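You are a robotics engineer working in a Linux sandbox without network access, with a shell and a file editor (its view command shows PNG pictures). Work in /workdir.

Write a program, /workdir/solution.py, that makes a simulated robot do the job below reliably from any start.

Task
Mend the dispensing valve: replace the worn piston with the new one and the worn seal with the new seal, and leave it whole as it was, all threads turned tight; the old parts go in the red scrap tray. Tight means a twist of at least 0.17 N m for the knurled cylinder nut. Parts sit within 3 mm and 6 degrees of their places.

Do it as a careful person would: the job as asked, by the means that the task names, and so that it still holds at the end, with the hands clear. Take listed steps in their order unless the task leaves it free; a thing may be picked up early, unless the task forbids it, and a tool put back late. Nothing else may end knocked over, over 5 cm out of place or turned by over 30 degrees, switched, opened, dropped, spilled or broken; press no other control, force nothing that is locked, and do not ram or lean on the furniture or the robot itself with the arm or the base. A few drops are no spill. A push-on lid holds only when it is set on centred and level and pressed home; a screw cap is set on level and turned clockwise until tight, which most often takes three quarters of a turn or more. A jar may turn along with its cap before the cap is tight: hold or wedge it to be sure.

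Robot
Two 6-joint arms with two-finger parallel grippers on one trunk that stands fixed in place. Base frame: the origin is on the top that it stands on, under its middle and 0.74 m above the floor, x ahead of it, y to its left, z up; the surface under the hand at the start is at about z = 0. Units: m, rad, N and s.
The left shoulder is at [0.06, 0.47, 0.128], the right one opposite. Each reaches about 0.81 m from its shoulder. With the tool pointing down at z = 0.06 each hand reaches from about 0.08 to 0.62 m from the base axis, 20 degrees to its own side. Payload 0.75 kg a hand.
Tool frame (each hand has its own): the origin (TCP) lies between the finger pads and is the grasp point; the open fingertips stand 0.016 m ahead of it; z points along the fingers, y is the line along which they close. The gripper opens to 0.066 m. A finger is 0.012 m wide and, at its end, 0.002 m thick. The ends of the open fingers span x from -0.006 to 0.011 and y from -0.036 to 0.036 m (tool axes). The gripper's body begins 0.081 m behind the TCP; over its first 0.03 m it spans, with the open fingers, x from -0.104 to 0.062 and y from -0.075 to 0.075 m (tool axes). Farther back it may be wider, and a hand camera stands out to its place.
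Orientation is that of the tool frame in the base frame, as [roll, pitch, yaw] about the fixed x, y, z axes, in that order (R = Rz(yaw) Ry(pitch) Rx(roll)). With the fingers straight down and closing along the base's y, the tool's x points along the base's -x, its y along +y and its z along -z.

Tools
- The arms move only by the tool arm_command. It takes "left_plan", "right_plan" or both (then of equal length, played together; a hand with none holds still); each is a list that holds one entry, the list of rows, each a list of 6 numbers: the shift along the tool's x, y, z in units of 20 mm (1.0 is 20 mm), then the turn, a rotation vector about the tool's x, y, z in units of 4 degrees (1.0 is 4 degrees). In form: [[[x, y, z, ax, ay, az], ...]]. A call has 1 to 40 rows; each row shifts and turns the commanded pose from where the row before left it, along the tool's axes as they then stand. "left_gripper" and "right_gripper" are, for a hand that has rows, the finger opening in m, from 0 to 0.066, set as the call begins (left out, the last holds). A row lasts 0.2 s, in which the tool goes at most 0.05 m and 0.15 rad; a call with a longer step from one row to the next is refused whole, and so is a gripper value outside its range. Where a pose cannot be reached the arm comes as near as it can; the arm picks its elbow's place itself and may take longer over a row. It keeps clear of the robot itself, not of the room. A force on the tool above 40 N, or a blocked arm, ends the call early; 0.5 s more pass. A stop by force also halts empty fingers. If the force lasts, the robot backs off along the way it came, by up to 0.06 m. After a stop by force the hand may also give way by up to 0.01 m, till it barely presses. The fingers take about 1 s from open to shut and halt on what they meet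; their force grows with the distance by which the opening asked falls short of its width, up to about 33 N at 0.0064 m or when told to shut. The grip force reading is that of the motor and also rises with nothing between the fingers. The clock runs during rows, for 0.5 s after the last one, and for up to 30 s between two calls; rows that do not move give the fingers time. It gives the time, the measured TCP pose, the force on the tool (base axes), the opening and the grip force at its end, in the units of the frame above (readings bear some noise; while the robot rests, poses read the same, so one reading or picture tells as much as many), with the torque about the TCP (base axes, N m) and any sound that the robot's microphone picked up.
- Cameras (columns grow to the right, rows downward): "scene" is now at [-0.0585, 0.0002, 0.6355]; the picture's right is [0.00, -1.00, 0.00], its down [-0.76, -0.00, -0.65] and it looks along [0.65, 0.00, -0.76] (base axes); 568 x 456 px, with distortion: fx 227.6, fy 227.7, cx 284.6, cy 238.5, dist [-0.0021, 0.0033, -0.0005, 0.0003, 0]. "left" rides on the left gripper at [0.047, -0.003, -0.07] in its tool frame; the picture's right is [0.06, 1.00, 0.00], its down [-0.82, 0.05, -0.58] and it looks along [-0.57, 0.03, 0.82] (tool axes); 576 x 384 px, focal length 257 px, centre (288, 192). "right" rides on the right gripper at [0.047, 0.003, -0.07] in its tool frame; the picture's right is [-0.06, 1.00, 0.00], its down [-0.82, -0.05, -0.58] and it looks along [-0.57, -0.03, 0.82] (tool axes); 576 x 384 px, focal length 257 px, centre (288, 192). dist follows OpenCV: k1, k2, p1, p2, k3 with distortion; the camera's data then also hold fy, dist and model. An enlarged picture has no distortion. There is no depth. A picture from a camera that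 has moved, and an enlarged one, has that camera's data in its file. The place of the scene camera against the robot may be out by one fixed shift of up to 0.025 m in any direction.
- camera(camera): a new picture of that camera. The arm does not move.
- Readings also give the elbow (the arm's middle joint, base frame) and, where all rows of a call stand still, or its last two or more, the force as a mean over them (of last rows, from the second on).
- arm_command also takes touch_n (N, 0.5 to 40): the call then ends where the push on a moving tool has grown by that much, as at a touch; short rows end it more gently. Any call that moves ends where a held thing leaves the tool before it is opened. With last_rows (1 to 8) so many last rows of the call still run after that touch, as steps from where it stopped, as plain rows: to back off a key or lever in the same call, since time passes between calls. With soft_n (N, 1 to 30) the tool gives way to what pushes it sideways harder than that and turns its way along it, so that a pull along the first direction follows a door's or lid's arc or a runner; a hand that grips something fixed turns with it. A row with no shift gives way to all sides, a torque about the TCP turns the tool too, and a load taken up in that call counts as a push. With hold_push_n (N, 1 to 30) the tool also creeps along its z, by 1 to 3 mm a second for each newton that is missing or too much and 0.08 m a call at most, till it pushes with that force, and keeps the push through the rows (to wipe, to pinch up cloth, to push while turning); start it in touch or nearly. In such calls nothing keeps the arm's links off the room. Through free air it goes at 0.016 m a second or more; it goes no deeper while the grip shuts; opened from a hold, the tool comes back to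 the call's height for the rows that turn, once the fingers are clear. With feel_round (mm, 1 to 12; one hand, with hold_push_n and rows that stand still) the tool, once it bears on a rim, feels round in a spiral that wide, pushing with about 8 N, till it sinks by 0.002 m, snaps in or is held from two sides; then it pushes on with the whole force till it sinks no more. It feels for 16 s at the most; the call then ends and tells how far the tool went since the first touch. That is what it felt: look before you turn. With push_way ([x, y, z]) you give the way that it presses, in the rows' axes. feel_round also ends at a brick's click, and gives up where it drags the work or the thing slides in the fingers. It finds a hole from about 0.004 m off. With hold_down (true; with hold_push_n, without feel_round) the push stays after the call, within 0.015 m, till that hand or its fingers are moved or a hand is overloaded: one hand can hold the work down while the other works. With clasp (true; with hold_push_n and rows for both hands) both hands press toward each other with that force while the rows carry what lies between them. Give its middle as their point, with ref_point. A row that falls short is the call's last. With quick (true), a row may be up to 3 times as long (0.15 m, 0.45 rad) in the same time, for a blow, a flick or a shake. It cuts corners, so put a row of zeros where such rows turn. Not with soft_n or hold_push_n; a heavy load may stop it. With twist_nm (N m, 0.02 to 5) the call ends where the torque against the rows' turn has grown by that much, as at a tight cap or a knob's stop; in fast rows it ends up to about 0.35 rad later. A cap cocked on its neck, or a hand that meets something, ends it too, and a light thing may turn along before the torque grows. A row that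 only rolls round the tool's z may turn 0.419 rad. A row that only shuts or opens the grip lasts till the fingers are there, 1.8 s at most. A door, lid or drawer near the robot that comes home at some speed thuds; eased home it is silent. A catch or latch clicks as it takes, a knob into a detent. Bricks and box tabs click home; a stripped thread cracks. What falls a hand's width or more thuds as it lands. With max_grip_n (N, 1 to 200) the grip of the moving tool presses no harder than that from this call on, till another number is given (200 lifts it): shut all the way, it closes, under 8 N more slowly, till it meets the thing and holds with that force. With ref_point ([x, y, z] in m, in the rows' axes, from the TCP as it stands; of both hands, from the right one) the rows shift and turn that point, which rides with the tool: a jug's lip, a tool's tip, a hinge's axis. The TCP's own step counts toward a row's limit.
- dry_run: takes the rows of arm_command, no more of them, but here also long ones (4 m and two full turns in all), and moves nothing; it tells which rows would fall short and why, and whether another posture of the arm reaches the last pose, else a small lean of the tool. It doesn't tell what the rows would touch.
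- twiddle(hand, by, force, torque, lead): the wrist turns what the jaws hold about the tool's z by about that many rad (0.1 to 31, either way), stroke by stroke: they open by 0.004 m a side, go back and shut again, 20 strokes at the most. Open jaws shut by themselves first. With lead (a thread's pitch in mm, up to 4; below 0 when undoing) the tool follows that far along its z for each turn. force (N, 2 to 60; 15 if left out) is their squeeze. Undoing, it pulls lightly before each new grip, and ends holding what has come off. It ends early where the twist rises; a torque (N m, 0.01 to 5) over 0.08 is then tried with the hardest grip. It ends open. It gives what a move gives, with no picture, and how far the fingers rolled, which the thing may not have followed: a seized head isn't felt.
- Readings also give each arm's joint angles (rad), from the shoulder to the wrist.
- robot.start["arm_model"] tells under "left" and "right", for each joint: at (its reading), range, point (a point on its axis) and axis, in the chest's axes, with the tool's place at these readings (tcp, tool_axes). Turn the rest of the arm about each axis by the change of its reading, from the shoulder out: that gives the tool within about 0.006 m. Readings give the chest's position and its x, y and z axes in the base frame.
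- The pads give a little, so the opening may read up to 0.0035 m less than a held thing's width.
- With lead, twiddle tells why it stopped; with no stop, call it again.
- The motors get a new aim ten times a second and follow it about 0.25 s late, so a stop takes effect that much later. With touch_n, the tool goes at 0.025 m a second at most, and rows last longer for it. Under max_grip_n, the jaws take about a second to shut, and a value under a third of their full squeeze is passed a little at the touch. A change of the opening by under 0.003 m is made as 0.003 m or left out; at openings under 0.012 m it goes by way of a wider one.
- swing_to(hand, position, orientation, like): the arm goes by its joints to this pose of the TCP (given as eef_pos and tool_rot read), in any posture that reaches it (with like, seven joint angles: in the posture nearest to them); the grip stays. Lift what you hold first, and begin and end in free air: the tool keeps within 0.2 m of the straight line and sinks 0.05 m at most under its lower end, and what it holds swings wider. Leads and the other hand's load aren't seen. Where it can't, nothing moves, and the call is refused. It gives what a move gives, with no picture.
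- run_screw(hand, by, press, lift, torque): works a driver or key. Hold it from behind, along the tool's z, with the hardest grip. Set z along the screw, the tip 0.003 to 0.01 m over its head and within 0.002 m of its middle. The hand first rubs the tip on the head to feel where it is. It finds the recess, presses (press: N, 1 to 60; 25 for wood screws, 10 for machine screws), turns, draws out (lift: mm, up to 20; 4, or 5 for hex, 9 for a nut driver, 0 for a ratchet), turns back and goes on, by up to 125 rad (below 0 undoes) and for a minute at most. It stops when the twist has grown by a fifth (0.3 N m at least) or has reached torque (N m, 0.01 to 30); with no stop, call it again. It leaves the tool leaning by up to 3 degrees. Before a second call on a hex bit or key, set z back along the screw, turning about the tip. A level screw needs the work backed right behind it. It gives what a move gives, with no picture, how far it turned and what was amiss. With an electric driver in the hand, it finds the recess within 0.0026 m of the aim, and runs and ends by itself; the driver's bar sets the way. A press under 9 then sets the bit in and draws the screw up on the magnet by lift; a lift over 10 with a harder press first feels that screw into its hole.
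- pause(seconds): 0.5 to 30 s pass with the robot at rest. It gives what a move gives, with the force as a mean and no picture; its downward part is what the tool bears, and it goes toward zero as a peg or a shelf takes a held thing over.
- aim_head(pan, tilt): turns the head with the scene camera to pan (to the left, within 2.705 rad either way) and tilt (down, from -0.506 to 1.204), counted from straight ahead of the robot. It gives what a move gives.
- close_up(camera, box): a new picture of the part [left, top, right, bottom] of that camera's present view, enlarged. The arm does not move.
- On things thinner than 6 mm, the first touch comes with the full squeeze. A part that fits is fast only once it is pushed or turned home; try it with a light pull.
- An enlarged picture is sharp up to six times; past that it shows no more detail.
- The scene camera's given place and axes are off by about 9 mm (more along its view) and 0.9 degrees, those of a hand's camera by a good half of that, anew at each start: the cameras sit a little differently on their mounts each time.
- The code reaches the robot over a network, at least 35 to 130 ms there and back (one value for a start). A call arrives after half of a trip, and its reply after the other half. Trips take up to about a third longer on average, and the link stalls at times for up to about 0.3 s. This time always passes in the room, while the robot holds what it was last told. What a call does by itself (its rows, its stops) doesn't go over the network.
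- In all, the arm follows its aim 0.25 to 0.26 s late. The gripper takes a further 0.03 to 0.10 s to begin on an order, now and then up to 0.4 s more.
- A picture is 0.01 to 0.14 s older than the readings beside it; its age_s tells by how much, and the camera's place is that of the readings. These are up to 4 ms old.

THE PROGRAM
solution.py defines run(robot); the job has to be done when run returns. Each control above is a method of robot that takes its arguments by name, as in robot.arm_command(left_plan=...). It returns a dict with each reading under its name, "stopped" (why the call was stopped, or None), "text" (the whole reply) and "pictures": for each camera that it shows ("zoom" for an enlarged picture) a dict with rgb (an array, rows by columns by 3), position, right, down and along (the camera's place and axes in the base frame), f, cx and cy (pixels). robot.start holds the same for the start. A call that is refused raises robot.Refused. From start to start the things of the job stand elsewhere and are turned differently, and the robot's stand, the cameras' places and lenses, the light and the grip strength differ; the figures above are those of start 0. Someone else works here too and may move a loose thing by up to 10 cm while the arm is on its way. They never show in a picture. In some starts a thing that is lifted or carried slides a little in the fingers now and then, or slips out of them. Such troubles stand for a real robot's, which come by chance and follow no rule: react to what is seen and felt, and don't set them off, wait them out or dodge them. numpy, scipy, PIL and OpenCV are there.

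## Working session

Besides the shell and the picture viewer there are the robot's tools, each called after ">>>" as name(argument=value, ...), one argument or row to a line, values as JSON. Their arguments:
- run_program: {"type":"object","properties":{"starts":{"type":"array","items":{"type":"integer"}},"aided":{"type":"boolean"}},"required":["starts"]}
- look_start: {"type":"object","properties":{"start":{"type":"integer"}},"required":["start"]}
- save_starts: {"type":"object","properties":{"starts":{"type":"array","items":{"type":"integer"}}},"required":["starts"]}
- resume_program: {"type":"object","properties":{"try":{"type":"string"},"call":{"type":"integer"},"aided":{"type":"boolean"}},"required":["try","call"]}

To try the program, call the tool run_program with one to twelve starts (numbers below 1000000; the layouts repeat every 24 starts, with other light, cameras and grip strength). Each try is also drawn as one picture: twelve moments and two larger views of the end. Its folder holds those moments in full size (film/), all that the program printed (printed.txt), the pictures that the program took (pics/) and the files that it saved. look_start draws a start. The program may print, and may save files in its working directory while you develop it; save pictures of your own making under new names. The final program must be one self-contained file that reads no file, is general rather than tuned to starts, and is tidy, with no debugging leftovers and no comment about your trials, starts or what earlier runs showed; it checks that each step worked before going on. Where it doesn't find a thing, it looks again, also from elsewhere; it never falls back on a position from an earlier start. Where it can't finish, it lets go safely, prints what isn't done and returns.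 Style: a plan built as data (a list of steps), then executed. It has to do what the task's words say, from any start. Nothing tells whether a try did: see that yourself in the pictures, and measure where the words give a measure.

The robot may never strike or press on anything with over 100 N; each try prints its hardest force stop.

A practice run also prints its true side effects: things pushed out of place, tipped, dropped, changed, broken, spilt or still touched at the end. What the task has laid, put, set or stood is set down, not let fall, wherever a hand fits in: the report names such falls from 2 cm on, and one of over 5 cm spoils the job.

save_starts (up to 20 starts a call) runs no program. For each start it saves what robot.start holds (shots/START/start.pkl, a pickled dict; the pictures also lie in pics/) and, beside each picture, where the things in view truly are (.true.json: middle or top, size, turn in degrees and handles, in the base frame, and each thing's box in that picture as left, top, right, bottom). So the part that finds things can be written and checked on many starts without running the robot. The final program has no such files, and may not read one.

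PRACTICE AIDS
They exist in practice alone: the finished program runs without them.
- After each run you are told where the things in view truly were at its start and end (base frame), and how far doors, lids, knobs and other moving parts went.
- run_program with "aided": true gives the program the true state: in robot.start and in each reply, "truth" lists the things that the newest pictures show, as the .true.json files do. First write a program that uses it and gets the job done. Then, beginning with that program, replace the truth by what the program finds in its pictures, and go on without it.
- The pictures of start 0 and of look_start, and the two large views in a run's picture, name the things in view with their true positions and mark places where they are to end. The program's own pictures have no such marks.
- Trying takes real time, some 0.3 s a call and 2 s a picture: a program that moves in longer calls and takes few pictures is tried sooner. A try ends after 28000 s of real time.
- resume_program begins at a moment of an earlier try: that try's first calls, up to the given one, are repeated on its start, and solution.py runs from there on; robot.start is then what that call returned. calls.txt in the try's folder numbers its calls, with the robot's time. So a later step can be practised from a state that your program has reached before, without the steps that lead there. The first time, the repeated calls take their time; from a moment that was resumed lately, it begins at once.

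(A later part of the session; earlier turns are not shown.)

```bash
cd /workdir; ls dev runs | head -100; wc -l dev/*.py
```

```text
dev:
arm.py
bench.py
build.py
bundle.py
cal0.pkl
cal2.pkl
cal8.pkl
dbg.py
dims.py
e1.py
e2.py
e3.py
e4.py
e5.py
e6.py
find.py
geo.py
job.py
kin.py
model.py
old
plan.py
plot.py
poses.pkl
rec.py
see.py
stop.py
t1.py
t10.py
t11.py
t12.py
t13.py
t14.py
t15.py
t16.py
t2.py
t3.py
t4.py
t4b.py
t5.py
t6.py
t7.py
t8.py
t9.py
vis.py

runs:
003_start1
004_start0
005_start1
005_start2
005_start5
005_start6
006_start0
007_start0
007_start2
007_start8
008_start2
008_start8
009_start1
010_start1
011_start1
012_start1
013_start1
013_start4
014_start1
014_start4
015_start1
016_start1
017_start0
017_start13
017_start18
017_start5
017_start6
017_start9
018_start0
018_start9
   266 dev/arm.py
   171 dev/bench.py
    12 dev/build.py
    47 dev/bundle.py
    66 dev/dbg.py
    44 dev/dims.py
    27 dev/e1.py
    43 dev/e2.py
    73 dev/e3.py
    12 dev/e4.py
    63 dev/e5.py
    10 dev/e6.py
   120 dev/find.py
    80 dev/geo.py
   366 dev/job.py
    58 dev/kin.py
   111 dev/model.py
   189 dev/plan.py
    16 dev/plot.py
    15 dev/rec.py
   272 dev/see.py
     1 dev/stop.py
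    33 dev/t1.py
    17 dev/t10.py
    19 dev/t11.py
     7 dev/t12.py
    28 dev/t13.py
    11 dev/t14.py
    20 dev/t15.py
    48 dev/t16.py
    22 dev/t2.py
    10 dev/t3.py
    48 dev/t4.py
     3 dev/t4b.py
    45 dev/t5.py
    26 dev/t6.py
    10 dev/t7.py
    17 dev/t8.py
    23 dev/t9.py
   206 dev/vis.py
  2655 total
```

```bash
cd /workdir; ls runs/018_start0 runs/018_start9; cat runs/018_start0/log.txt; cat runs/018_start9/log.txt
```

```text
runs/018_start0:
calls.pkl
calls.txt
ck_s01_26.pkl
ck_s02_37.pkl
d001_valve.jpg
d002_valve.jpg
d003_valve.jpg
d004_glance.jpg
d005_seek.jpg
d006_seek.jpg
d007_seek.jpg
d008_seek.jpg
d009_seek.jpg
d010_seek.jpg
d011_seek.jpg
d012_seek.jpg
d013_seek.jpg
d014_valve.jpg
d015_look.jpg
d016_look.jpg
d017_look.jpg
film
film.png
log.txt
pics
printed.txt
solution.py
views.pkl

runs/018_start9:
calls.pkl
calls.txt
ck_s01_17.pkl
ck_s02_28.pkl
d001_valve.jpg
d002_glance.jpg
d003_seek.jpg
d004_seek.jpg
d005_seek.jpg
d006_seek.jpg
d007_seek.jpg
d008_seek.jpg
d009_seek.jpg
d010_seek.jpg
d011_valve.jpg
d012_look.jpg
d013_look.jpg
d014_look.jpg
film
film.png
log.txt
pics
printed.txt
solution.py
views.pkl
== 0 look over the bench call 0 t 0
  valve? share 0.24 n 660 [304.94  66.9    0.  ] [ 15.8  -10.36  -8.26 -11.61   8.38  43.08]
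      [d001]
  valve? share 0.26 n 579 [308.21  72.48   0.  ] [ -7.35  -6.89  -5.17  -4.31 -14.76  23.34]
      [d002]
  valve? share 0.75 n 644 [304.95  58.9    0.  ] [  6.64  -2.88 -14.21   3.98  -6.8    0.12]
      [d003]
      [d004]
     guess tilt 1 score 1.33 share 0.98 n 128 colour 0.82 judged 1.00 sure 0.98 [ -0.28 265.69  14.01]
   seek tray [  0.   269.67  14.  ] sure 0.98
      [d005]
     guess tilt 0 score 1.31 share 0.94 n 135 colour 0.83 judged 1.00 sure 0.94 [  99.76 -134.96   18.94]
   seek holder [ 102. -138.   19.] sure 0.94
      [d006]
     guess tilt 0 score 0.14 share 0.09 n 211 colour 0.97 judged 1.00 sure 0.09 [-211.98  319.28   41.  ]
   seek new piston [-210.67  324.67   25.  ] sure 0.09
      [d007]
     guess tilt 136 score 0.71 share 0.61 n 180 colour 0.58 judged 0.90 sure 0.59 [-114.75 -258.32   15.92]
     guess tilt 90 score 0.70 share 0.48 n 210 colour 0.58 judged 0.90 sure 0.45 [-115.09 -257.86   17.03]
   seek new piston [-120.   -256.67   25.  ] sure 0.59
      [d008]
   seek new seal [-254.  -56.   11.] sure 0.00
      [d009]
     guess tilt 90 score 0.16 share 0.11 n 74 colour 0.96 judged 1.00 sure 0.11 [-202.37  328.83   10.95]
   seek new seal [-206.  328.   11.] sure 0.11
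      [d010]
   seek new seal [-286.  -12.   11.] sure 0.00
      [d011]
     guess tilt 0 score 0.41 share 0.09 n 55 colour 0.99 judged 1.00 sure 0.09 [359.99 283.17  10.99]
     guess tilt 90 score 0.39 share 0.17 n 58 colour 1.00 judged 1.00 sure 0.15 [363.84 284.71  10.97]
     guess tilt 180 score 0.35 share 0.09 n 55 colour 0.99 judged 1.00 sure 0.06 [332.   275.35  10.98]
   seek new seal [348. 280.  11.] sure 0.15
      [d012]
     guess tilt 0 score 0.40 share 0.15 n 59 colour 1.00 judged 1.00 sure 0.15 [ 362.47 -174.82   11.01]
     guess tilt 90 score 0.38 share 0.17 n 58 colour 1.00 judged 1.00 sure 0.16 [ 363.53 -175.57   10.96]
     guess tilt 180 score 0.33 share 0.19 n 54 colour 0.99 judged 1.00 sure 0.13 [ 333.71 -170.17   11.  ]
   seek new seal [ 348. -172.   11.] sure 0.16
      [d013]
== 1 find out where the left hand truly is call 26 t 4
  mount left share 1.00 346 [-1.25 -4.53  0.82 -5.29 -0.02 -7.86]
   travel t 20 miss [-1.61 -1.08 -4.63  7.45  6.41  0.08] q [ 1.08 -0.2   1.82 -0.05  1.02  0.1 ]
  valve? share 0.82 n 480 [  1.92 -25.09   0.  ] [ -0.32 -12.54  -1.35  35.5    6.26  18.74]
      [d014]
   look share 0.89 n 293 [-1.43 15.14 -3.67 34.24  4.63 17.97]
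      [d015]
   travel t 24 miss [ 1.1  -1.28  1.02 -3.68 -1.46  0.64] q [ 1.24  0.26  1.26 -0.26  1.46  1.12]
   look share 0.90 n 213 [-1.45 -0.91  0.56 -3.59 -8.07  4.72]
      [d016]
   travel t 29 miss [ 2.12 -0.26 -5.11  9.18 -0.8   3.96] q [ 0.91  0.2   1.34  0.26  1.38 -0.93]
   look share 0.93 n 198 [ 0.11 -0.22 -0.46  8.94 -0.17  1.3 ]
      [d017]
== 0 look over the bench call 0 t 0
  valve? share 0.70 n 791 [276.66 107.29   0.  ] [ 11.93   9.32 -22.18  -2.74  -4.92  -7.72]
      [d001]
      [d002]
     guess tilt 1 score 1.16 share 0.57 n 128 colour 0.73 judged 1.00 sure 0.57 [  5.91 265.04  14.05]
   seek tray [ 10.33 269.67  14.  ] sure 0.57
      [d003]
     guess tilt 0 score 1.01 share 0.84 n 161 colour 0.85 judged 1.00 sure 0.84 [  99.7  -134.92   18.96]
   seek holder [ 102. -138.   19.] sure 0.84
      [d004]
     guess tilt 136 score 1.15 share 0.37 n 166 colour 0.77 judged 0.93 sure 0.37 [ 30.48 -82.76  15.98]
     guess tilt 66 score 1.12 share 0.25 n 233 colour 0.86 judged 0.88 sure 0.24 [ 29.33 -82.1   17.85]
     guess tilt 180 score 1.09 share 0.25 n 166 colour 0.76 judged 0.93 sure 0.22 [ 31.06 -80.98  15.41]
     guess tilt 90 score 1.06 share 0.21 n 204 colour 0.86 judged 0.86 sure 0.18 [ 29.94 -81.9   17.03]
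     guess tilt 0 score 1.04 share 0.25 n 246 colour 0.70 judged 0.92 sure 0.20 [ 13.7  -80.96  41.01]
   seek new piston [ 24.   -83.33  25.  ] sure 0.37
      [d005]
     guess tilt 66 score 0.35 share 0.19 n 204 colour 0.29 judged 0.94 sure 0.13 [-29.48  97.    17.87]
     guess tilt 90 score 0.34 share 0.16 n 211 colour 0.25 judged 0.96 sure 0.10 [-27.46  98.79  17.04]
     guess tilt 136 score 0.25 share 0.19 n 204 colour 0.16 judged 1.00 sure 0.05 [-28.    96.98  15.96]
   seek new piston [-34.67  98.    25.  ] sure 0.13
      [d006]
     guess tilt 66 score 0.23 share 0.13 n 216 colour 0.93 judged 1.00 sure 0.13 [-109.2   326.34   17.87]
     guess tilt 180 score 0.23 share 0.11 n 160 colour 0.98 judged 1.00 sure 0.11 [-109.3   327.65   15.4 ]
     guess tilt 0 score 0.21 share 0.07 n 234 colour 0.97 judged 1.00 sure 0.06 [-120.17  309.46   41.  ]
     guess tilt 136 score 0.19 share 0.06 n 155 colour 0.96 judged 1.00 sure 0.04 [-109.57  329.15   15.96]
   seek new piston [-117.33  316.67   25.  ] sure 0.13
      [d007]
     guess tilt 90 score 0.70 share 0.13 n 182 colour 0.66 judged 1.00 sure 0.13 [  50.38 -375.39   17.03]
     guess tilt 66 score 0.66 share 0.18 n 223 colour 0.66 judged 1.00 sure 0.16 [  50.25 -375.69   17.87]
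     guess tilt 180 score 0.64 share 0.20 n 154 colour 0.62 judged 1.00 sure 0.17 [  52.08 -372.2    15.4 ]
     guess tilt 136 score 0.61 share 0.19 n 178 colour 0.64 judged 1.00 sure 0.14 [  52.23 -377.28   15.96]
     guess tilt 0 score 0.52 share 0.11 n 226 colour 0.54 judged 1.00 sure 0.06 [  33.8  -363.06   40.99]
   seek new piston [  26.67 -368.67   25.  ] sure 0.17
      [d008]
   seek new piston [-253.33  295.33   25.  ] sure 0.00
      [d009]
     guess tilt 0 score 1.47 share 0.90 n 100 colour 0.96 judged 1.00 sure 0.90 [-27.96 102.05  11.02]
     guess tilt 180 score 1.44 share 0.66 n 94 colour 0.97 judged 1.00 sure 0.63 [-26.89 102.67  11.02]
     guess tilt 90 score 1.41 share 0.42 n 84 colour 0.85 judged 1.00 sure 0.38 [-28.05 101.93  10.95]
   seek new seal [-26. 104.  11.] sure 0.90
      [d010]
== 1 find out where the left hand truly is call 17 t 3
  mount left share 0.98 353 [ -3.52   1.88  -2.37  -5.14   4.38 -22.12]
   travel t 18 miss [ 0.73  2.5   1.86 -2.03 -4.6   1.41] q [ 1.13 -0.37  1.98 -0.07  1.04  0.15]
  valve? share 0.85 n 277 [-7.68  7.12  0.  ] [ -0.38   8.9    0.37 -37.85  38.44  35.95]
      [d011]
   look share 0.77 n 209 [  7.68   1.87   1.79 -38.05  40.01  38.32]
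      [d012]
   travel t 22 miss [-1.68 -1.01 -1.04  2.58  6.23 -1.35] q [ 1.31  0.06  1.53 -0.32  1.46  1.2 ]
   look share 0.86 n 230 [ 0.2  -0.7   0.24 -4.81  2.86 -3.24]
      [d013]
   travel t 27 miss [ 1.16 -0.22 -4.23  9.14  1.66 -0.01] q [ 0.94 -0.02  1.63  0.19  1.36 -0.92]
   look share 0.93 n 198 [-0.47  0.19 -0.84  9.96 -1.43  1.59]
      [d014]
```

```bash
cd /workdir/dev; cat geo.py kin.py see.py model.py
```

```text
from functools import cached_property, lru_cache

import cv2
import numpy as np
from scipy.spatial import ConvexHull, cKDTree
from scipy.spatial.transform import Rotation

MM = 0.001
EX, EY, EZ = np.eye(3)


# ---------------------------------------------------------------- poses

def unit(v):
    v = np.asarray(v, float)
    return v / np.maximum(np.linalg.norm(v, axis=-1, keepdims=True), 1e-12)


def rot(vector):
    return Rotation.from_rotvec(vector).as_matrix()


def rotvec(R):
    return Rotation.from_matrix(R[:3, :3]).as_rotvec()


def pose(p=(0, 0, 0), R=None):
    T = np.eye(4)
    T[:3, 3] = p
    if R is not None:
        T[:3, :3] = R
    return T


def inv(T):
    return pose(-T[:3, :3].T @ T[:3, 3], T[:3, :3].T)


def apply(T, points):
    return np.asarray(points, float) @ T[:3, :3].T + T[:3, 3]


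def moved(T, shift):
    return pose(shift) @ T


def nudged(T, step):
    """T shifted by step[:3] and turned about its own origin by step[3:], in the outer axes."""
    return pose(T[:3, 3] + step[:3], rot(step[3:]) @ T[:3, :3])


def gap(T, goal):
    """The step for which nudged(T, step) is the goal."""
    return np.r_[goal[:3, 3] - T[:3, 3], rotvec(goal[:3, :3] @ T[:3, :3].T)]


def swing(a, b):
    """The least rotation that turns direction a into direction b."""
    a, b = unit(a), unit(b)
    axis = np.cross(a, b)
    if np.linalg.norm(axis) < 1e-9:
        axis = np.cross(a, EX if abs(a[0]) < 0.9 else EY)
    return rot(unit(axis) * np.arccos(np.clip(a @ b, -1, 1)))


def angle(a, b):
    return float(np.arccos(np.clip(unit(a) @ unit(b), -1, 1)))


def down(yaw):
    """Tool axes with the fingers straight down; at yaw 0 they close along the base's y."""
    return rot(EZ * yaw) @ np.diag([-1.0, 1.0, -1.0])


def backed(tool, by=0.045):
    return tool @ pose(-EZ * by)


def spun(T, turn):
    return T @ pose(R=rot(EZ * turn))
from geo import *
# ---------------------------------------------------------------- the arms

JOINTS = [0, 1, 3, 4, 5, 6]
WRIST = 0.2


class Chain:
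    """The arm's geometry as the motors' readings give it."""

    def __init__(self, start, side):
        model = start["arm_model"][side]
        chest = pose(start["chest position"], Rotation.from_matrix(np.array(start["chest axes"]).T).as_matrix())
        self.rest = np.array(model["at"])[JOINTS]
        self.limits = np.array(model["range"])[JOINTS].T
        self.points = apply(chest, np.array(model["point"])[JOINTS])
        self.axes = unit(np.array(model["axis"])[JOINTS] @ chest[:3, :3].T)
        self.tool = chest @ pose(model["tcp"], Rotation.from_matrix(np.array(model["tool_axes"]).T).as_matrix())

    def forward(self, q):
        """The tool's pose and its Jacobian."""
        T, axes, points = np.eye(4), [], []
        for axis, point, turn in zip(self.axes, self.points, q - self.rest):
            axes.append(T[:3, :3] @ axis)
            points.append(apply(T, point))
            R = cv2.Rodrigues(axis * turn)[0]
            T = T @ pose(point - R @ point, R)
        T = T @ self.tool
        return T, np.c_[np.cross(axes, T[:3, 3] - np.array(points)), axes].T

    def solve(self, goal, q):
        """The joint angles next to q that give the pose, or None."""
        for _ in range(40):
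            T, J = self.forward(q)
            miss = gap(T, goal)
            if np.abs(miss).max() < 1e-6:
                return q
            step = np.linalg.solve(J.T @ J + 1e-7 * np.eye(6), J.T @ miss)
            q = np.clip(q + step * min(1, 0.4 / np.abs(step).max()), *self.limits)
        return None

    def guess(self, goal):
        """Joint angles from which solve finds the usual posture for a pose."""
        way = apply(goal, -EZ * WRIST) - self.points[1]
        q = np.array([-np.arctan2(way[1], way[0]), 0.2, 1.3, 0, 1.4, 0])
        turn = inv(self.forward(q)[0]) @ goal
        q[5] = -np.arctan2(turn[1, 0] - turn[0, 1], turn[0, 0] + turn[1, 1])
        return q

    def bones(self, q):
        """Where the shoulder, the elbow and the wrist are."""
        turn = rot(self.axes[0] * (q[0] - self.rest[0])) @ rot(self.axes[1] * (q[1] - self.rest[1]))
        elbow = self.points[1] + turn @ (self.points[2] - self.points[1])
        return np.array([self.points[1], elbow, apply(self.forward(q)[0], -EZ * WRIST)])


def read_pose(reply, side):
    return pose(reply[side + "_eef_pos"], Rotation.from_euler("xyz", reply[side + "_tool_rot"]).as_matrix())
from geo import *
# ---------------------------------------------------------------- shapes and pictures

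class Shape:
    """A rigid thing as its visible edges and the convex solids that hide what is behind (sizes in mm)."""

    def __init__(self):
        self.lines, self.rings, self.walls, self.solids, self.corners = [], [], [], [], []

    def line(self, a, b):
        self.lines.append((np.array(a) * MM, np.array(b) * MM))
        return self

    def ring(self, r, z, at=(0, 0)):
        self.rings.append((np.array([at[0], at[1], z]) * MM, r * MM))
        return self

    def solid(self, corners, grow=-0.15):
        planes = np.unique(ConvexHull(np.array(corners) * MM).equations.round(7), axis=0)
        self.solids.append(planes - [0, 0, 0, grow * MM])
        self.corners.append(np.array(corners) * MM)
        return self

    def box(self, x, y, z, edges="xyz", levels=(0, 1)):
        self.solid([(a, b, c) for a in x for b in y for c in z])
        for i in (0, 1):
            for j in (0, 1):
                if "x" in edges and j in levels:
                    self.line((x[0], y[i], z[j]), (x[1], y[i], z[j]))
                if "y" in edges and j in levels:
                    self.line((x[i], y[0], z[j]), (x[i], y[1], z[j]))
                if "z" in edges:
                    self.line((x[i], y[j], z[0]), (x[i], y[j], z[1]))
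        return self

    def drum(self, r, z, at=(0, 0), rings=(0, 1), wall=True):
        turn = np.linspace(0, 2 * np.pi, 20, endpoint=False)
        self.solid([(at[0] + r * np.cos(t), at[1] + r * np.sin(t), h) for t in turn for h in z], -0.05)
        for i in rings:
            self.ring(r, z[i], at)
        if wall:
            self.walls.append((np.array(at) * MM, r * MM, z[0] * MM, z[1] * MM))
        return self

    @cached_property
    def middle(self):
        return np.mean([end for ends in self.lines for end in ends] + [centre for centre, _ in self.rings], axis=0)

    @cached_property
    def skin(self):
        """Points all over the surface, about 4 mm apart."""
        points = []
        for corners in self.corners:
            for a, b, c in corners[ConvexHull(corners).simplices]:
                n = int(np.linalg.norm([b - a, c - a], axis=1).max() / 0.003) + 1
                u, v = np.array(np.triu_indices(n + 1)) / n
                points.append(a + np.outer(u, b - a) + np.outer(1 - v, c - a))
        points = np.vstack(points)
        return points[np.unique(np.floor(points / 0.004), axis=0, return_index=True)[1]]

    def bottom(self, T):
        """The height of the lowest point at a pose."""
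        return apply(T, np.vstack(self.corners))[:, 2].min()

    def distance(self, points):
        """How far the nearest of the points is from the solids, at the least; below 0 inside."""
        return min((points @ planes[:, :3].T + planes[:, 3]).max(1).min(initial=1) for planes in self.solids)

    def samples(self, eye, spacing):
        """Points along the edges as seen from eye, with the edges' directions and numbers."""
        lines = list(self.lines)
        for at, r, z0, z1 in self.walls:
            way = eye[:2] - at
            if np.linalg.norm(way) > 1.5 * r:
                for side in (-1, 1):
                    t = np.arctan2(way[1], way[0]) + side * np.arccos(r / np.linalg.norm(way))
                    foot = at + r * np.array([np.cos(t), np.sin(t)])
                    lines.append((np.r_[foot, z0], np.r_[foot, z1]))
            else:
                lines += [None, None]
        points, ways, numbers = [], [], []
        for number, ends in enumerate(lines):
            if ends is not None:
                n = max(2, int(np.linalg.norm(ends[1] - ends[0]) / spacing))
                points.append(ends[0] + np.outer((np.arange(n) + 0.5) / n, ends[1] - ends[0]))
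                ways.append(np.tile(unit(ends[1] - ends[0]), (n, 1)))
                numbers.append(np.full(n, number))
        for number, (centre, r) in enumerate(self.rings, len(lines)):
            t = np.linspace(0, 2 * np.pi, max(12, int(2 * np.pi * r / spacing)), endpoint=False)
            points.append(centre + r * np.c_[np.cos(t), np.sin(t), 0 * t])
            ways.append(np.c_[-np.sin(t), np.cos(t), 0 * t])
            numbers.append(np.full(len(t), number))
        return np.vstack(points), np.vstack(ways), np.concatenate(numbers)

    def hides(self, eye, points):
        hidden = np.zeros(len(points), bool)
        for planes in self.solids:
            outside = planes[:, :3] @ eye + planes[:, 3]
            rate = (points - eye) @ planes[:, :3].T
            t = -outside / np.where(np.abs(rate) < 1e-12, 1e-12, rate)
            enter = np.where(rate < 0, t, 0).max(1)
            leave = np.where(rate >= 0, t, 1).min(1)
            hidden |= np.minimum(leave, 1) > np.maximum(enter, 0)
        return hidden


def tints(rgb):
    """Red and blue against green, which light and shade leave much the same."""
    logs = np.log(rgb + 10.0)
    return logs[..., [0, 2]] - logs[..., [1]]


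def mat_tint(picture):
    found = tints(cv2.blur(np.asarray(picture["rgb"]), (5, 5))).reshape(-1, 2)
    green = found[(found[:, 0] < -0.13) & (found[:, 1] < -0.02)]
    return np.median(green, axis=0) if len(green) > 500 else np.array([-0.24, -0.11])


class View:
    """A picture with its pinhole camera; T is the camera's pose, mat the tint that this camera gives the mat."""

    def __init__(self, picture, T=None, mat=None):
        self.rgb, self.mat = np.asarray(picture["rgb"]), mat
        self.f, self.centre = picture["f"], np.array([picture["cx"], picture["cy"]]) - 0.5
        axes = Rotation.from_matrix(np.c_[picture["right"], picture["down"], picture["along"]])
        self.T = pose(picture["position"], axes.as_matrix()) if T is None else T
        self.size = np.array(self.rgb.shape[1::-1])
        self.smooth = cv2.GaussianBlur(self.rgb.astype(np.float32), (0, 0), 0.8)

    def project(self, points, T=None):
        local = apply(inv(self.T if T is None else T), points)
        return self.centre + self.f * local[..., :2] / np.maximum(local[..., 2:], 1e-3)

    def ray(self, pixel):
        flat = (np.asarray(pixel, float) - self.centre) / self.f
        return unit(np.concatenate([flat, np.ones_like(flat[..., :1])], -1) @ self.T[:3, :3].T)

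    def at_height(self, pixel, z):
        way = self.ray(pixel)
        return self.T[:3, 3] + way * (z - self.T[2, 3]) / way[..., 2:]

    def box(self, at, radius, zoom=6):
        """The part of this picture that shows a ball of the radius round a point."""
        half = self.f * radius / np.linalg.norm(at - self.T[:3, 3]) * self.size / self.size[1]
        half = np.clip(half, self.size / 2 / zoom, self.size / 2)
        middle = np.clip(self.project(at), half, self.size - half)
        return np.rint(np.r_[middle - half, middle + half]).astype(int).tolist()

    def inside(self, pixels, margin=3):
        return np.all((pixels > margin) & (pixels < self.size - 1 - margin), axis=-1)

    def colours(self, pixels):
        flat = pixels.reshape(len(pixels), -1, 2).astype(np.float32)
        found = cv2.remap(self.smooth, flat, None, cv2.INTER_LINEAR, borderMode=cv2.BORDER_REPLICATE)
        return found.reshape(pixels.shape[:-1] + (3,))

    def outline(self, shape, T, others=(), spacing=5):
        """The edge points of a shape that are in sight: points and directions (own axes), edge numbers."""
        eye = apply(inv(T), self.T[:3, 3])
        points, ways, numbers = shape.samples(eye, spacing * np.linalg.norm(eye - shape.middle) / self.f)
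        placed = apply(T, points)
        keep = self.inside(self.project(placed)) & ((placed - self.T[:3, 3]) @ self.T[:3, 2] > 0.02)
        keep &= np.abs(np.sum(unit(points - eye) * ways, 1)) < 0.97
        for thing, where in [(shape, T), *others]:
            back = inv(where)
            keep[keep] = ~thing.hides(apply(back, self.T[:3, 3]), apply(back, placed[keep]))
        return points[keep], ways[keep], numbers[keep]

    def normals(self, points, ways):
        pixels = self.project(points)
        along = unit(self.project(points + 1e-4 * ways) - pixels)
        return pixels, along[:, ::-1] * [1, -1]

    def slopes(self, pixels, normals, reach):
        """The colour's rate of change across each edge, at half-pixel steps out to the reach."""
        steps = np.arange(-reach - 1, reach + 1.1, 0.5)
        across = pixels[:, None] + steps[:, None] * normals[:, None]
        along = (normals[:, ::-1] * [1, -1])[:, None]
        profile = sum(self.colours(across + k * along) for k in (-1.5, 0, 1.5)) / 3
        return steps[1:-1], np.linalg.norm(profile[:, 2:] - profile[:, :-2], axis=-1)

    def edges(self, pixels, normals, reach):
        """The offset of the likeliest edge along each normal, and a weight that is 0 where there is none."""
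        steps, slope = self.slopes(pixels, normals, reach)
        before, here, after = slope[:, :-2], slope[:, 1:-1], slope[:, 2:]
        peak = (here >= before) & (here > after) & (here > 4)
        worth = peak * np.sqrt(np.minimum(here, 60)) * np.exp(-(steps[1:-1] / reach) ** 2)
        rows, best = np.arange(len(pixels)), worth.argmax(1)
        a, b, c = before[rows, best], here[rows, best], after[rows, best]
        offset = steps[1:-1][best] + 0.25 * (a - c) / np.minimum(a - 2 * b + c, -1e-6)
        found = worth[rows, best] > 0
        return np.where(found, offset, 0), found * np.minimum(b / 20, 1)

    def best_shift(self, pixels, normals, reach):
        """The shift in the picture, within the reach, that lays the most edge points on edges that run their way."""
        scale = min(1.0, 16 / reach)
        small = cv2.GaussianBlur(cv2.resize(self.smooth, None, fx=scale, fy=scale, interpolation=cv2.INTER_AREA), (0, 0), 0.6)
        gx, gy = (cv2.Sobel(small, cv2.CV_32F, *order) / 8 for order in ((1, 0), (0, 1)))
        xx, xy, yy = (gx * gx).sum(2), (gx * gy).sum(2), (gy * gy).sum(2)
        r = int(np.ceil(reach * scale))
        norm = xx + yy + 25
        fields = np.pad(np.stack([(xx - yy) / norm, 2 * xy / norm]), ((0, 0), (r + 1, r + 1), (r + 1, r + 1)))
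        total = np.zeros((2 * r + 1, 2 * r + 1))
        for (u, v), (a, b) in zip(np.rint((pixels + 0.5) * scale + 0.5).astype(int), normals):
            patch = fields[:, v:v + 2 * r + 1, u:u + 2 * r + 1]
            total += np.maximum(patch[0] * (a * a - b * b) + patch[1] * 2 * a * b, 0) ** 2
        row, column = np.unravel_index(total.argmax(), total.shape)
        return np.array([column - r, row - r]) / scale, total.max() / len(pixels)


class Match:
    """How well a fit came out: the share of edge points found, their number, and the information on its numbers."""

    def __init__(self, numbers, share, count, information):
        self.numbers, self.share, self.count, self.information = numbers, share, count, information


def fit(sights, spread, reaches, search=0):
    """Adjusts some numbers, from zero, until modelled edges lie on those in the pictures.

    Each sight is (view, shape, place, screens): place(numbers) is the shape's pose in the frame of the view, and
    screens are (shape, pose) of what may hide it. Spread is how far each number may be out. Reaches and the first,
    rough search are lengths at the thing.
    """
    prior = np.diag(1 / np.asarray(spread, float) ** 2)
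    x, steps = np.zeros(len(prior)), np.eye(len(prior)) * 1e-6
    for stage, reach in enumerate([search] * bool(search) + list(reaches)):
        targets = []
        for view, shape, place, screens in sights:
            T = place(x)
            points, ways, _ = view.outline(shape, T, screens)
            if len(points) < 4:
                continue
            pixels, normals = view.normals(apply(T, points), ways @ T[:3, :3].T)
            scale = view.f / np.linalg.norm(apply(T, points.mean(0)) - view.T[:3, 3])
            span = max(reach * scale, 1.5)
            if search and stage == 0:
                shift = view.best_shift(pixels, normals, span)[0]
                offsets, weights = normals @ shift, np.full(len(points), 0.3)
            else:
                offsets, weights = view.edges(pixels, normals, span)
            targets.append((view, place, points, pixels + offsets[:, None] * normals, normals, weights, span, scale))
        if not targets:
            return Match(x, 0.0, 0, 0 * prior)

        def misses(numbers):
            return np.concatenate([np.sum((view.project(apply(place(numbers), points)) - goal) * normals, 1)
                                   for view, place, points, goal, normals, *_ in targets])

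        weights, spans, scales = (np.concatenate([np.broadcast_to(t[k], len(t[2])) for t in targets]) for k in (5, 6, 7))
        miss = misses(x)
        J = np.stack([misses(x + step) - miss for step in steps], 1) / 1e-6
        for _ in range(5):
            trust = weights / (1 + (4 * miss / spans) ** 2) / np.maximum(spans / 2, 1) ** 2
            information = J.T @ (trust[:, None] * J)
            x = x - np.linalg.solve(information + prior, J.T @ (trust * miss) + prior @ x)
            miss = misses(x)
    found = (weights > 0) & (np.abs(miss) < np.maximum(0.7, 0.25 * MM * scales))
    return Match(x, found.mean(), len(miss), information)


def register(view, things, screens=(), search=0, spread=(0.004, 0.03), reaches=(2.5, 1.5, 1, 0.6, 0.4)):
    """Moves the view's camera to where the things, which stand at known poses, fit its picture."""
    start = view.T

    def sight(k):
        shape, T = things[k]
        return view, shape, lambda x: start @ inv(nudged(start, x)) @ T, [*things[:k], *things[k + 1:], *screens]

    match = fit([sight(k) for k in range(len(things))], np.repeat(spread, 3), np.array(reaches) * MM, search)
    view.T = nudged(start, match.numbers)
    return match
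from see import *
# ---------------------------------------------------------------- the things (sizes in mm, origin under the middle)

STUD = 29


def stand_shape():
    """The bolted part of the valve: plate, legs, body and the two studs."""
    shape = Shape().box((-24, 24), (-38, 38), (40, 72)).box((-39.1, 39.1), (-65.1, 65.1), (0, 6.5), "xy", (1,))
    for side in (-1, 1):
        shape.box((-21, 21), (24 * side, 38 * side), (8, 40), "z")
        shape.ring(6, 9, (-27, 54 * side)).ring(6, 9, (27, 54 * side))
        shape.drum(2.95, (72, 130.5), (0, side * STUD), rings=(0,)).ring(1.85, 133.1, (0, side * STUD))
    return shape.ring(12.25, 72)


def piston_shape():
    shape = Shape().drum(17.03, (35.9, 46.7)).ring(15.87, 48).ring(17.03, 39).ring(17.03, 42.5)
    shape.drum(7.03, (48, 56.4)).ring(5.55, 58)
    return shape.drum(3, (5, 34.7), rings=()).drum(1.3, (0, 5), rings=(0,), wall=False)


def seal_shape(r):
    return Shape().drum(r, (2, 22)).drum(r - 1.5, (0, 2), rings=(), wall=False).ring(r, 5.6).ring(r, 7.8)


def tray_shape():
    shape = Shape().box((-66, 66), (-51, 51), (0, 4), "")
    for side in (-1, 1):
        shape.box((-69, 69), (50 * side, 54 * side), (0, 28), "").line((-58, 54 * side, 28), (58, 54 * side, 28))
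        shape.box((65 * side, 69 * side), (-54, 54), (0, 28), "").line((69 * side, -43, 28), (69 * side, 43, 28))
    return shape


def finger_edges(width):
    shape = Shape()
    for side in (-1, 1):
        for a, b in (((7.7, -0.11, 16), (-1.78, -0.11, 16)), ((-1.78, -0.11, 16), (-14.57, 3.5, -20)),
                     ((8.52, 2.74, 14), (12.33, 11.16, -5))):
            shape.line(*[(x, side * (width / MM / 2 + y), z) for x, y, z in (a, b)])
    return shape


@lru_cache(maxsize=32)
def fingers_shape(width):
    shape = Shape()
    for side in (-1, 1):
        sections = ((16, -1.8, 8.6, 1.8), (-20, -14.6, 15.3, 18), (-55, -27, 22, 36), (-81, -36, 24, 42))
        shape.solid([(x, side * (width / MM / 2 + y), z) for z, x0, x1, thick in sections
                     for x in (x0, x1) for y in (0, thick)], 0.6)
    return shape


HAND = (Shape().box((-104, 62), (-30, 30), (-111, -81)).box((-40, 35), (-75, 75), (-111, -81))
        .box((30, 64), (-22, 22), (-90, -58)).box((-50, 50), (-50, 50), (-240, -111)))
STAND = stand_shape()
HEAD_POLE = Shape().drum(50, (0, 250))
LINK = Shape().box((-45, 45), (-45, 45), (-40, 340))


class Kind:
    """How a thing looks, how it comes to rest on the mat, and how it is held.

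    Tint is against the mat's. Anchor and radius give the middle and the size of its bulk. Tilts are its ways of lying
    and laid the one in which it is set down (degrees). A round thing looks alike all round its own z. The fingers take
    it across its width at the height of its grip, its axis crossing the tool's x at pad. On the valve the hand may lean
    by so many degrees against that axis.
    """

    def __init__(self, shape, tint, anchor, radius, tilts=(0,), laid=0, round=True, width=0, grip=0, lean=0, pad=2):
        self.shape, self.tint, self.round = shape, np.array(tint), round
        self.anchor, self.radius, self.width, self.grip = EZ * anchor * MM, radius * MM, width * MM, grip * MM
        self.tilts, self.laid, self.lean = np.radians(tilts), np.radians(laid), np.radians(lean)
        self.step = np.pi / 12 if round else np.pi
        self.opening = min(self.width + 0.014, 0.066)
        self.pad = np.array([pad, 0, 10.5]) * MM

    def lying(self, at, tilt=0.0, heading=0.0):
        """Its pose at rest with the anchor over a point of the surface."""
        R = rot(EZ * heading) @ rot(EY * tilt)
        return pose(at - R @ self.anchor * [1, 1, 0] - EZ * self.shape.bottom(pose(R=R)), R)

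    def headings(self, tilt, step):
        if abs(np.sin(tilt)) > 0.01:
            return np.arange(0, 2 * np.pi, step)
        return [0.0] if self.round else np.arange(-np.pi / 2, np.pi / 2, step)

    def alike(self, T):
        """The poses that cannot be told from T."""
        return [spun(T, turn) for turn in np.arange(0, 6.28, self.step)]

    def grasp(self, lean):
        """The tool's pose in the thing's own frame; the fingers close along its x."""
        return pose(EZ * self.grip, down(-np.pi / 2) @ rot(EY * lean)) @ pose(-self.pad)


GREY = (0.23, 0.08)
SQUAT = dict(tilts=(0, 90, 180))
TOPPLING = dict(tilts=(0, 66, 90, 136, 180), laid=66)
SEAL = Kind(seal_shape(10.95).ring(3.13, 21.3), GREY, 11, 12, width=21, grip=17.5, **SQUAT)
WORN_SEAL = Kind(seal_shape(10.55).ring(4.44, 22), (0.5, -0.28), 11, 12, width=21, grip=17.5, **SQUAT)
PISTON = Kind(piston_shape(), (0.18, 0.05), 41, 16, width=33, grip=41, lean=45, **TOPPLING)
WORN_PISTON = Kind(piston_shape(), (0.3, -0.03), 41, 16, width=33, grip=41, lean=45, **TOPPLING)
SPRING = Kind(Shape().drum(9.95, (0, 20), rings=()).ring(9.95, 18.3).ring(7.55, 18.3), (0.38, -0.7), 10, 11, (0, 90),
              width=19.5, grip=11, lean=30)
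NUT = Kind(Shape().drum(10.3, (4, 13.3), rings=()).drum(7.5, (0, 4), rings=()).ring(10.2, 14).ring(3.75, 14),
           GREY, 8, 11, width=20.6, grip=8, pad=0, **SQUAT)
CYLINDER = Kind(Shape().box((-23.9, 23.9), (-38, 38), (0, 52)).ring(3.3, 52, (0, STUD)).ring(3.3, 52, (0, -STUD)),
                (-0.36, 0.58), 26, 34, round=False, width=47.8, grip=33, lean=15)
HOLDER = Kind(Shape().box((-30, 30), (-30, 30), (0, 38), levels=(1,)).ring(3.4, 38), GREY, 19, 36, round=False)
TRAY = Kind(tray_shape(), (1.2, -0.09), 14, 62, round=False)
```

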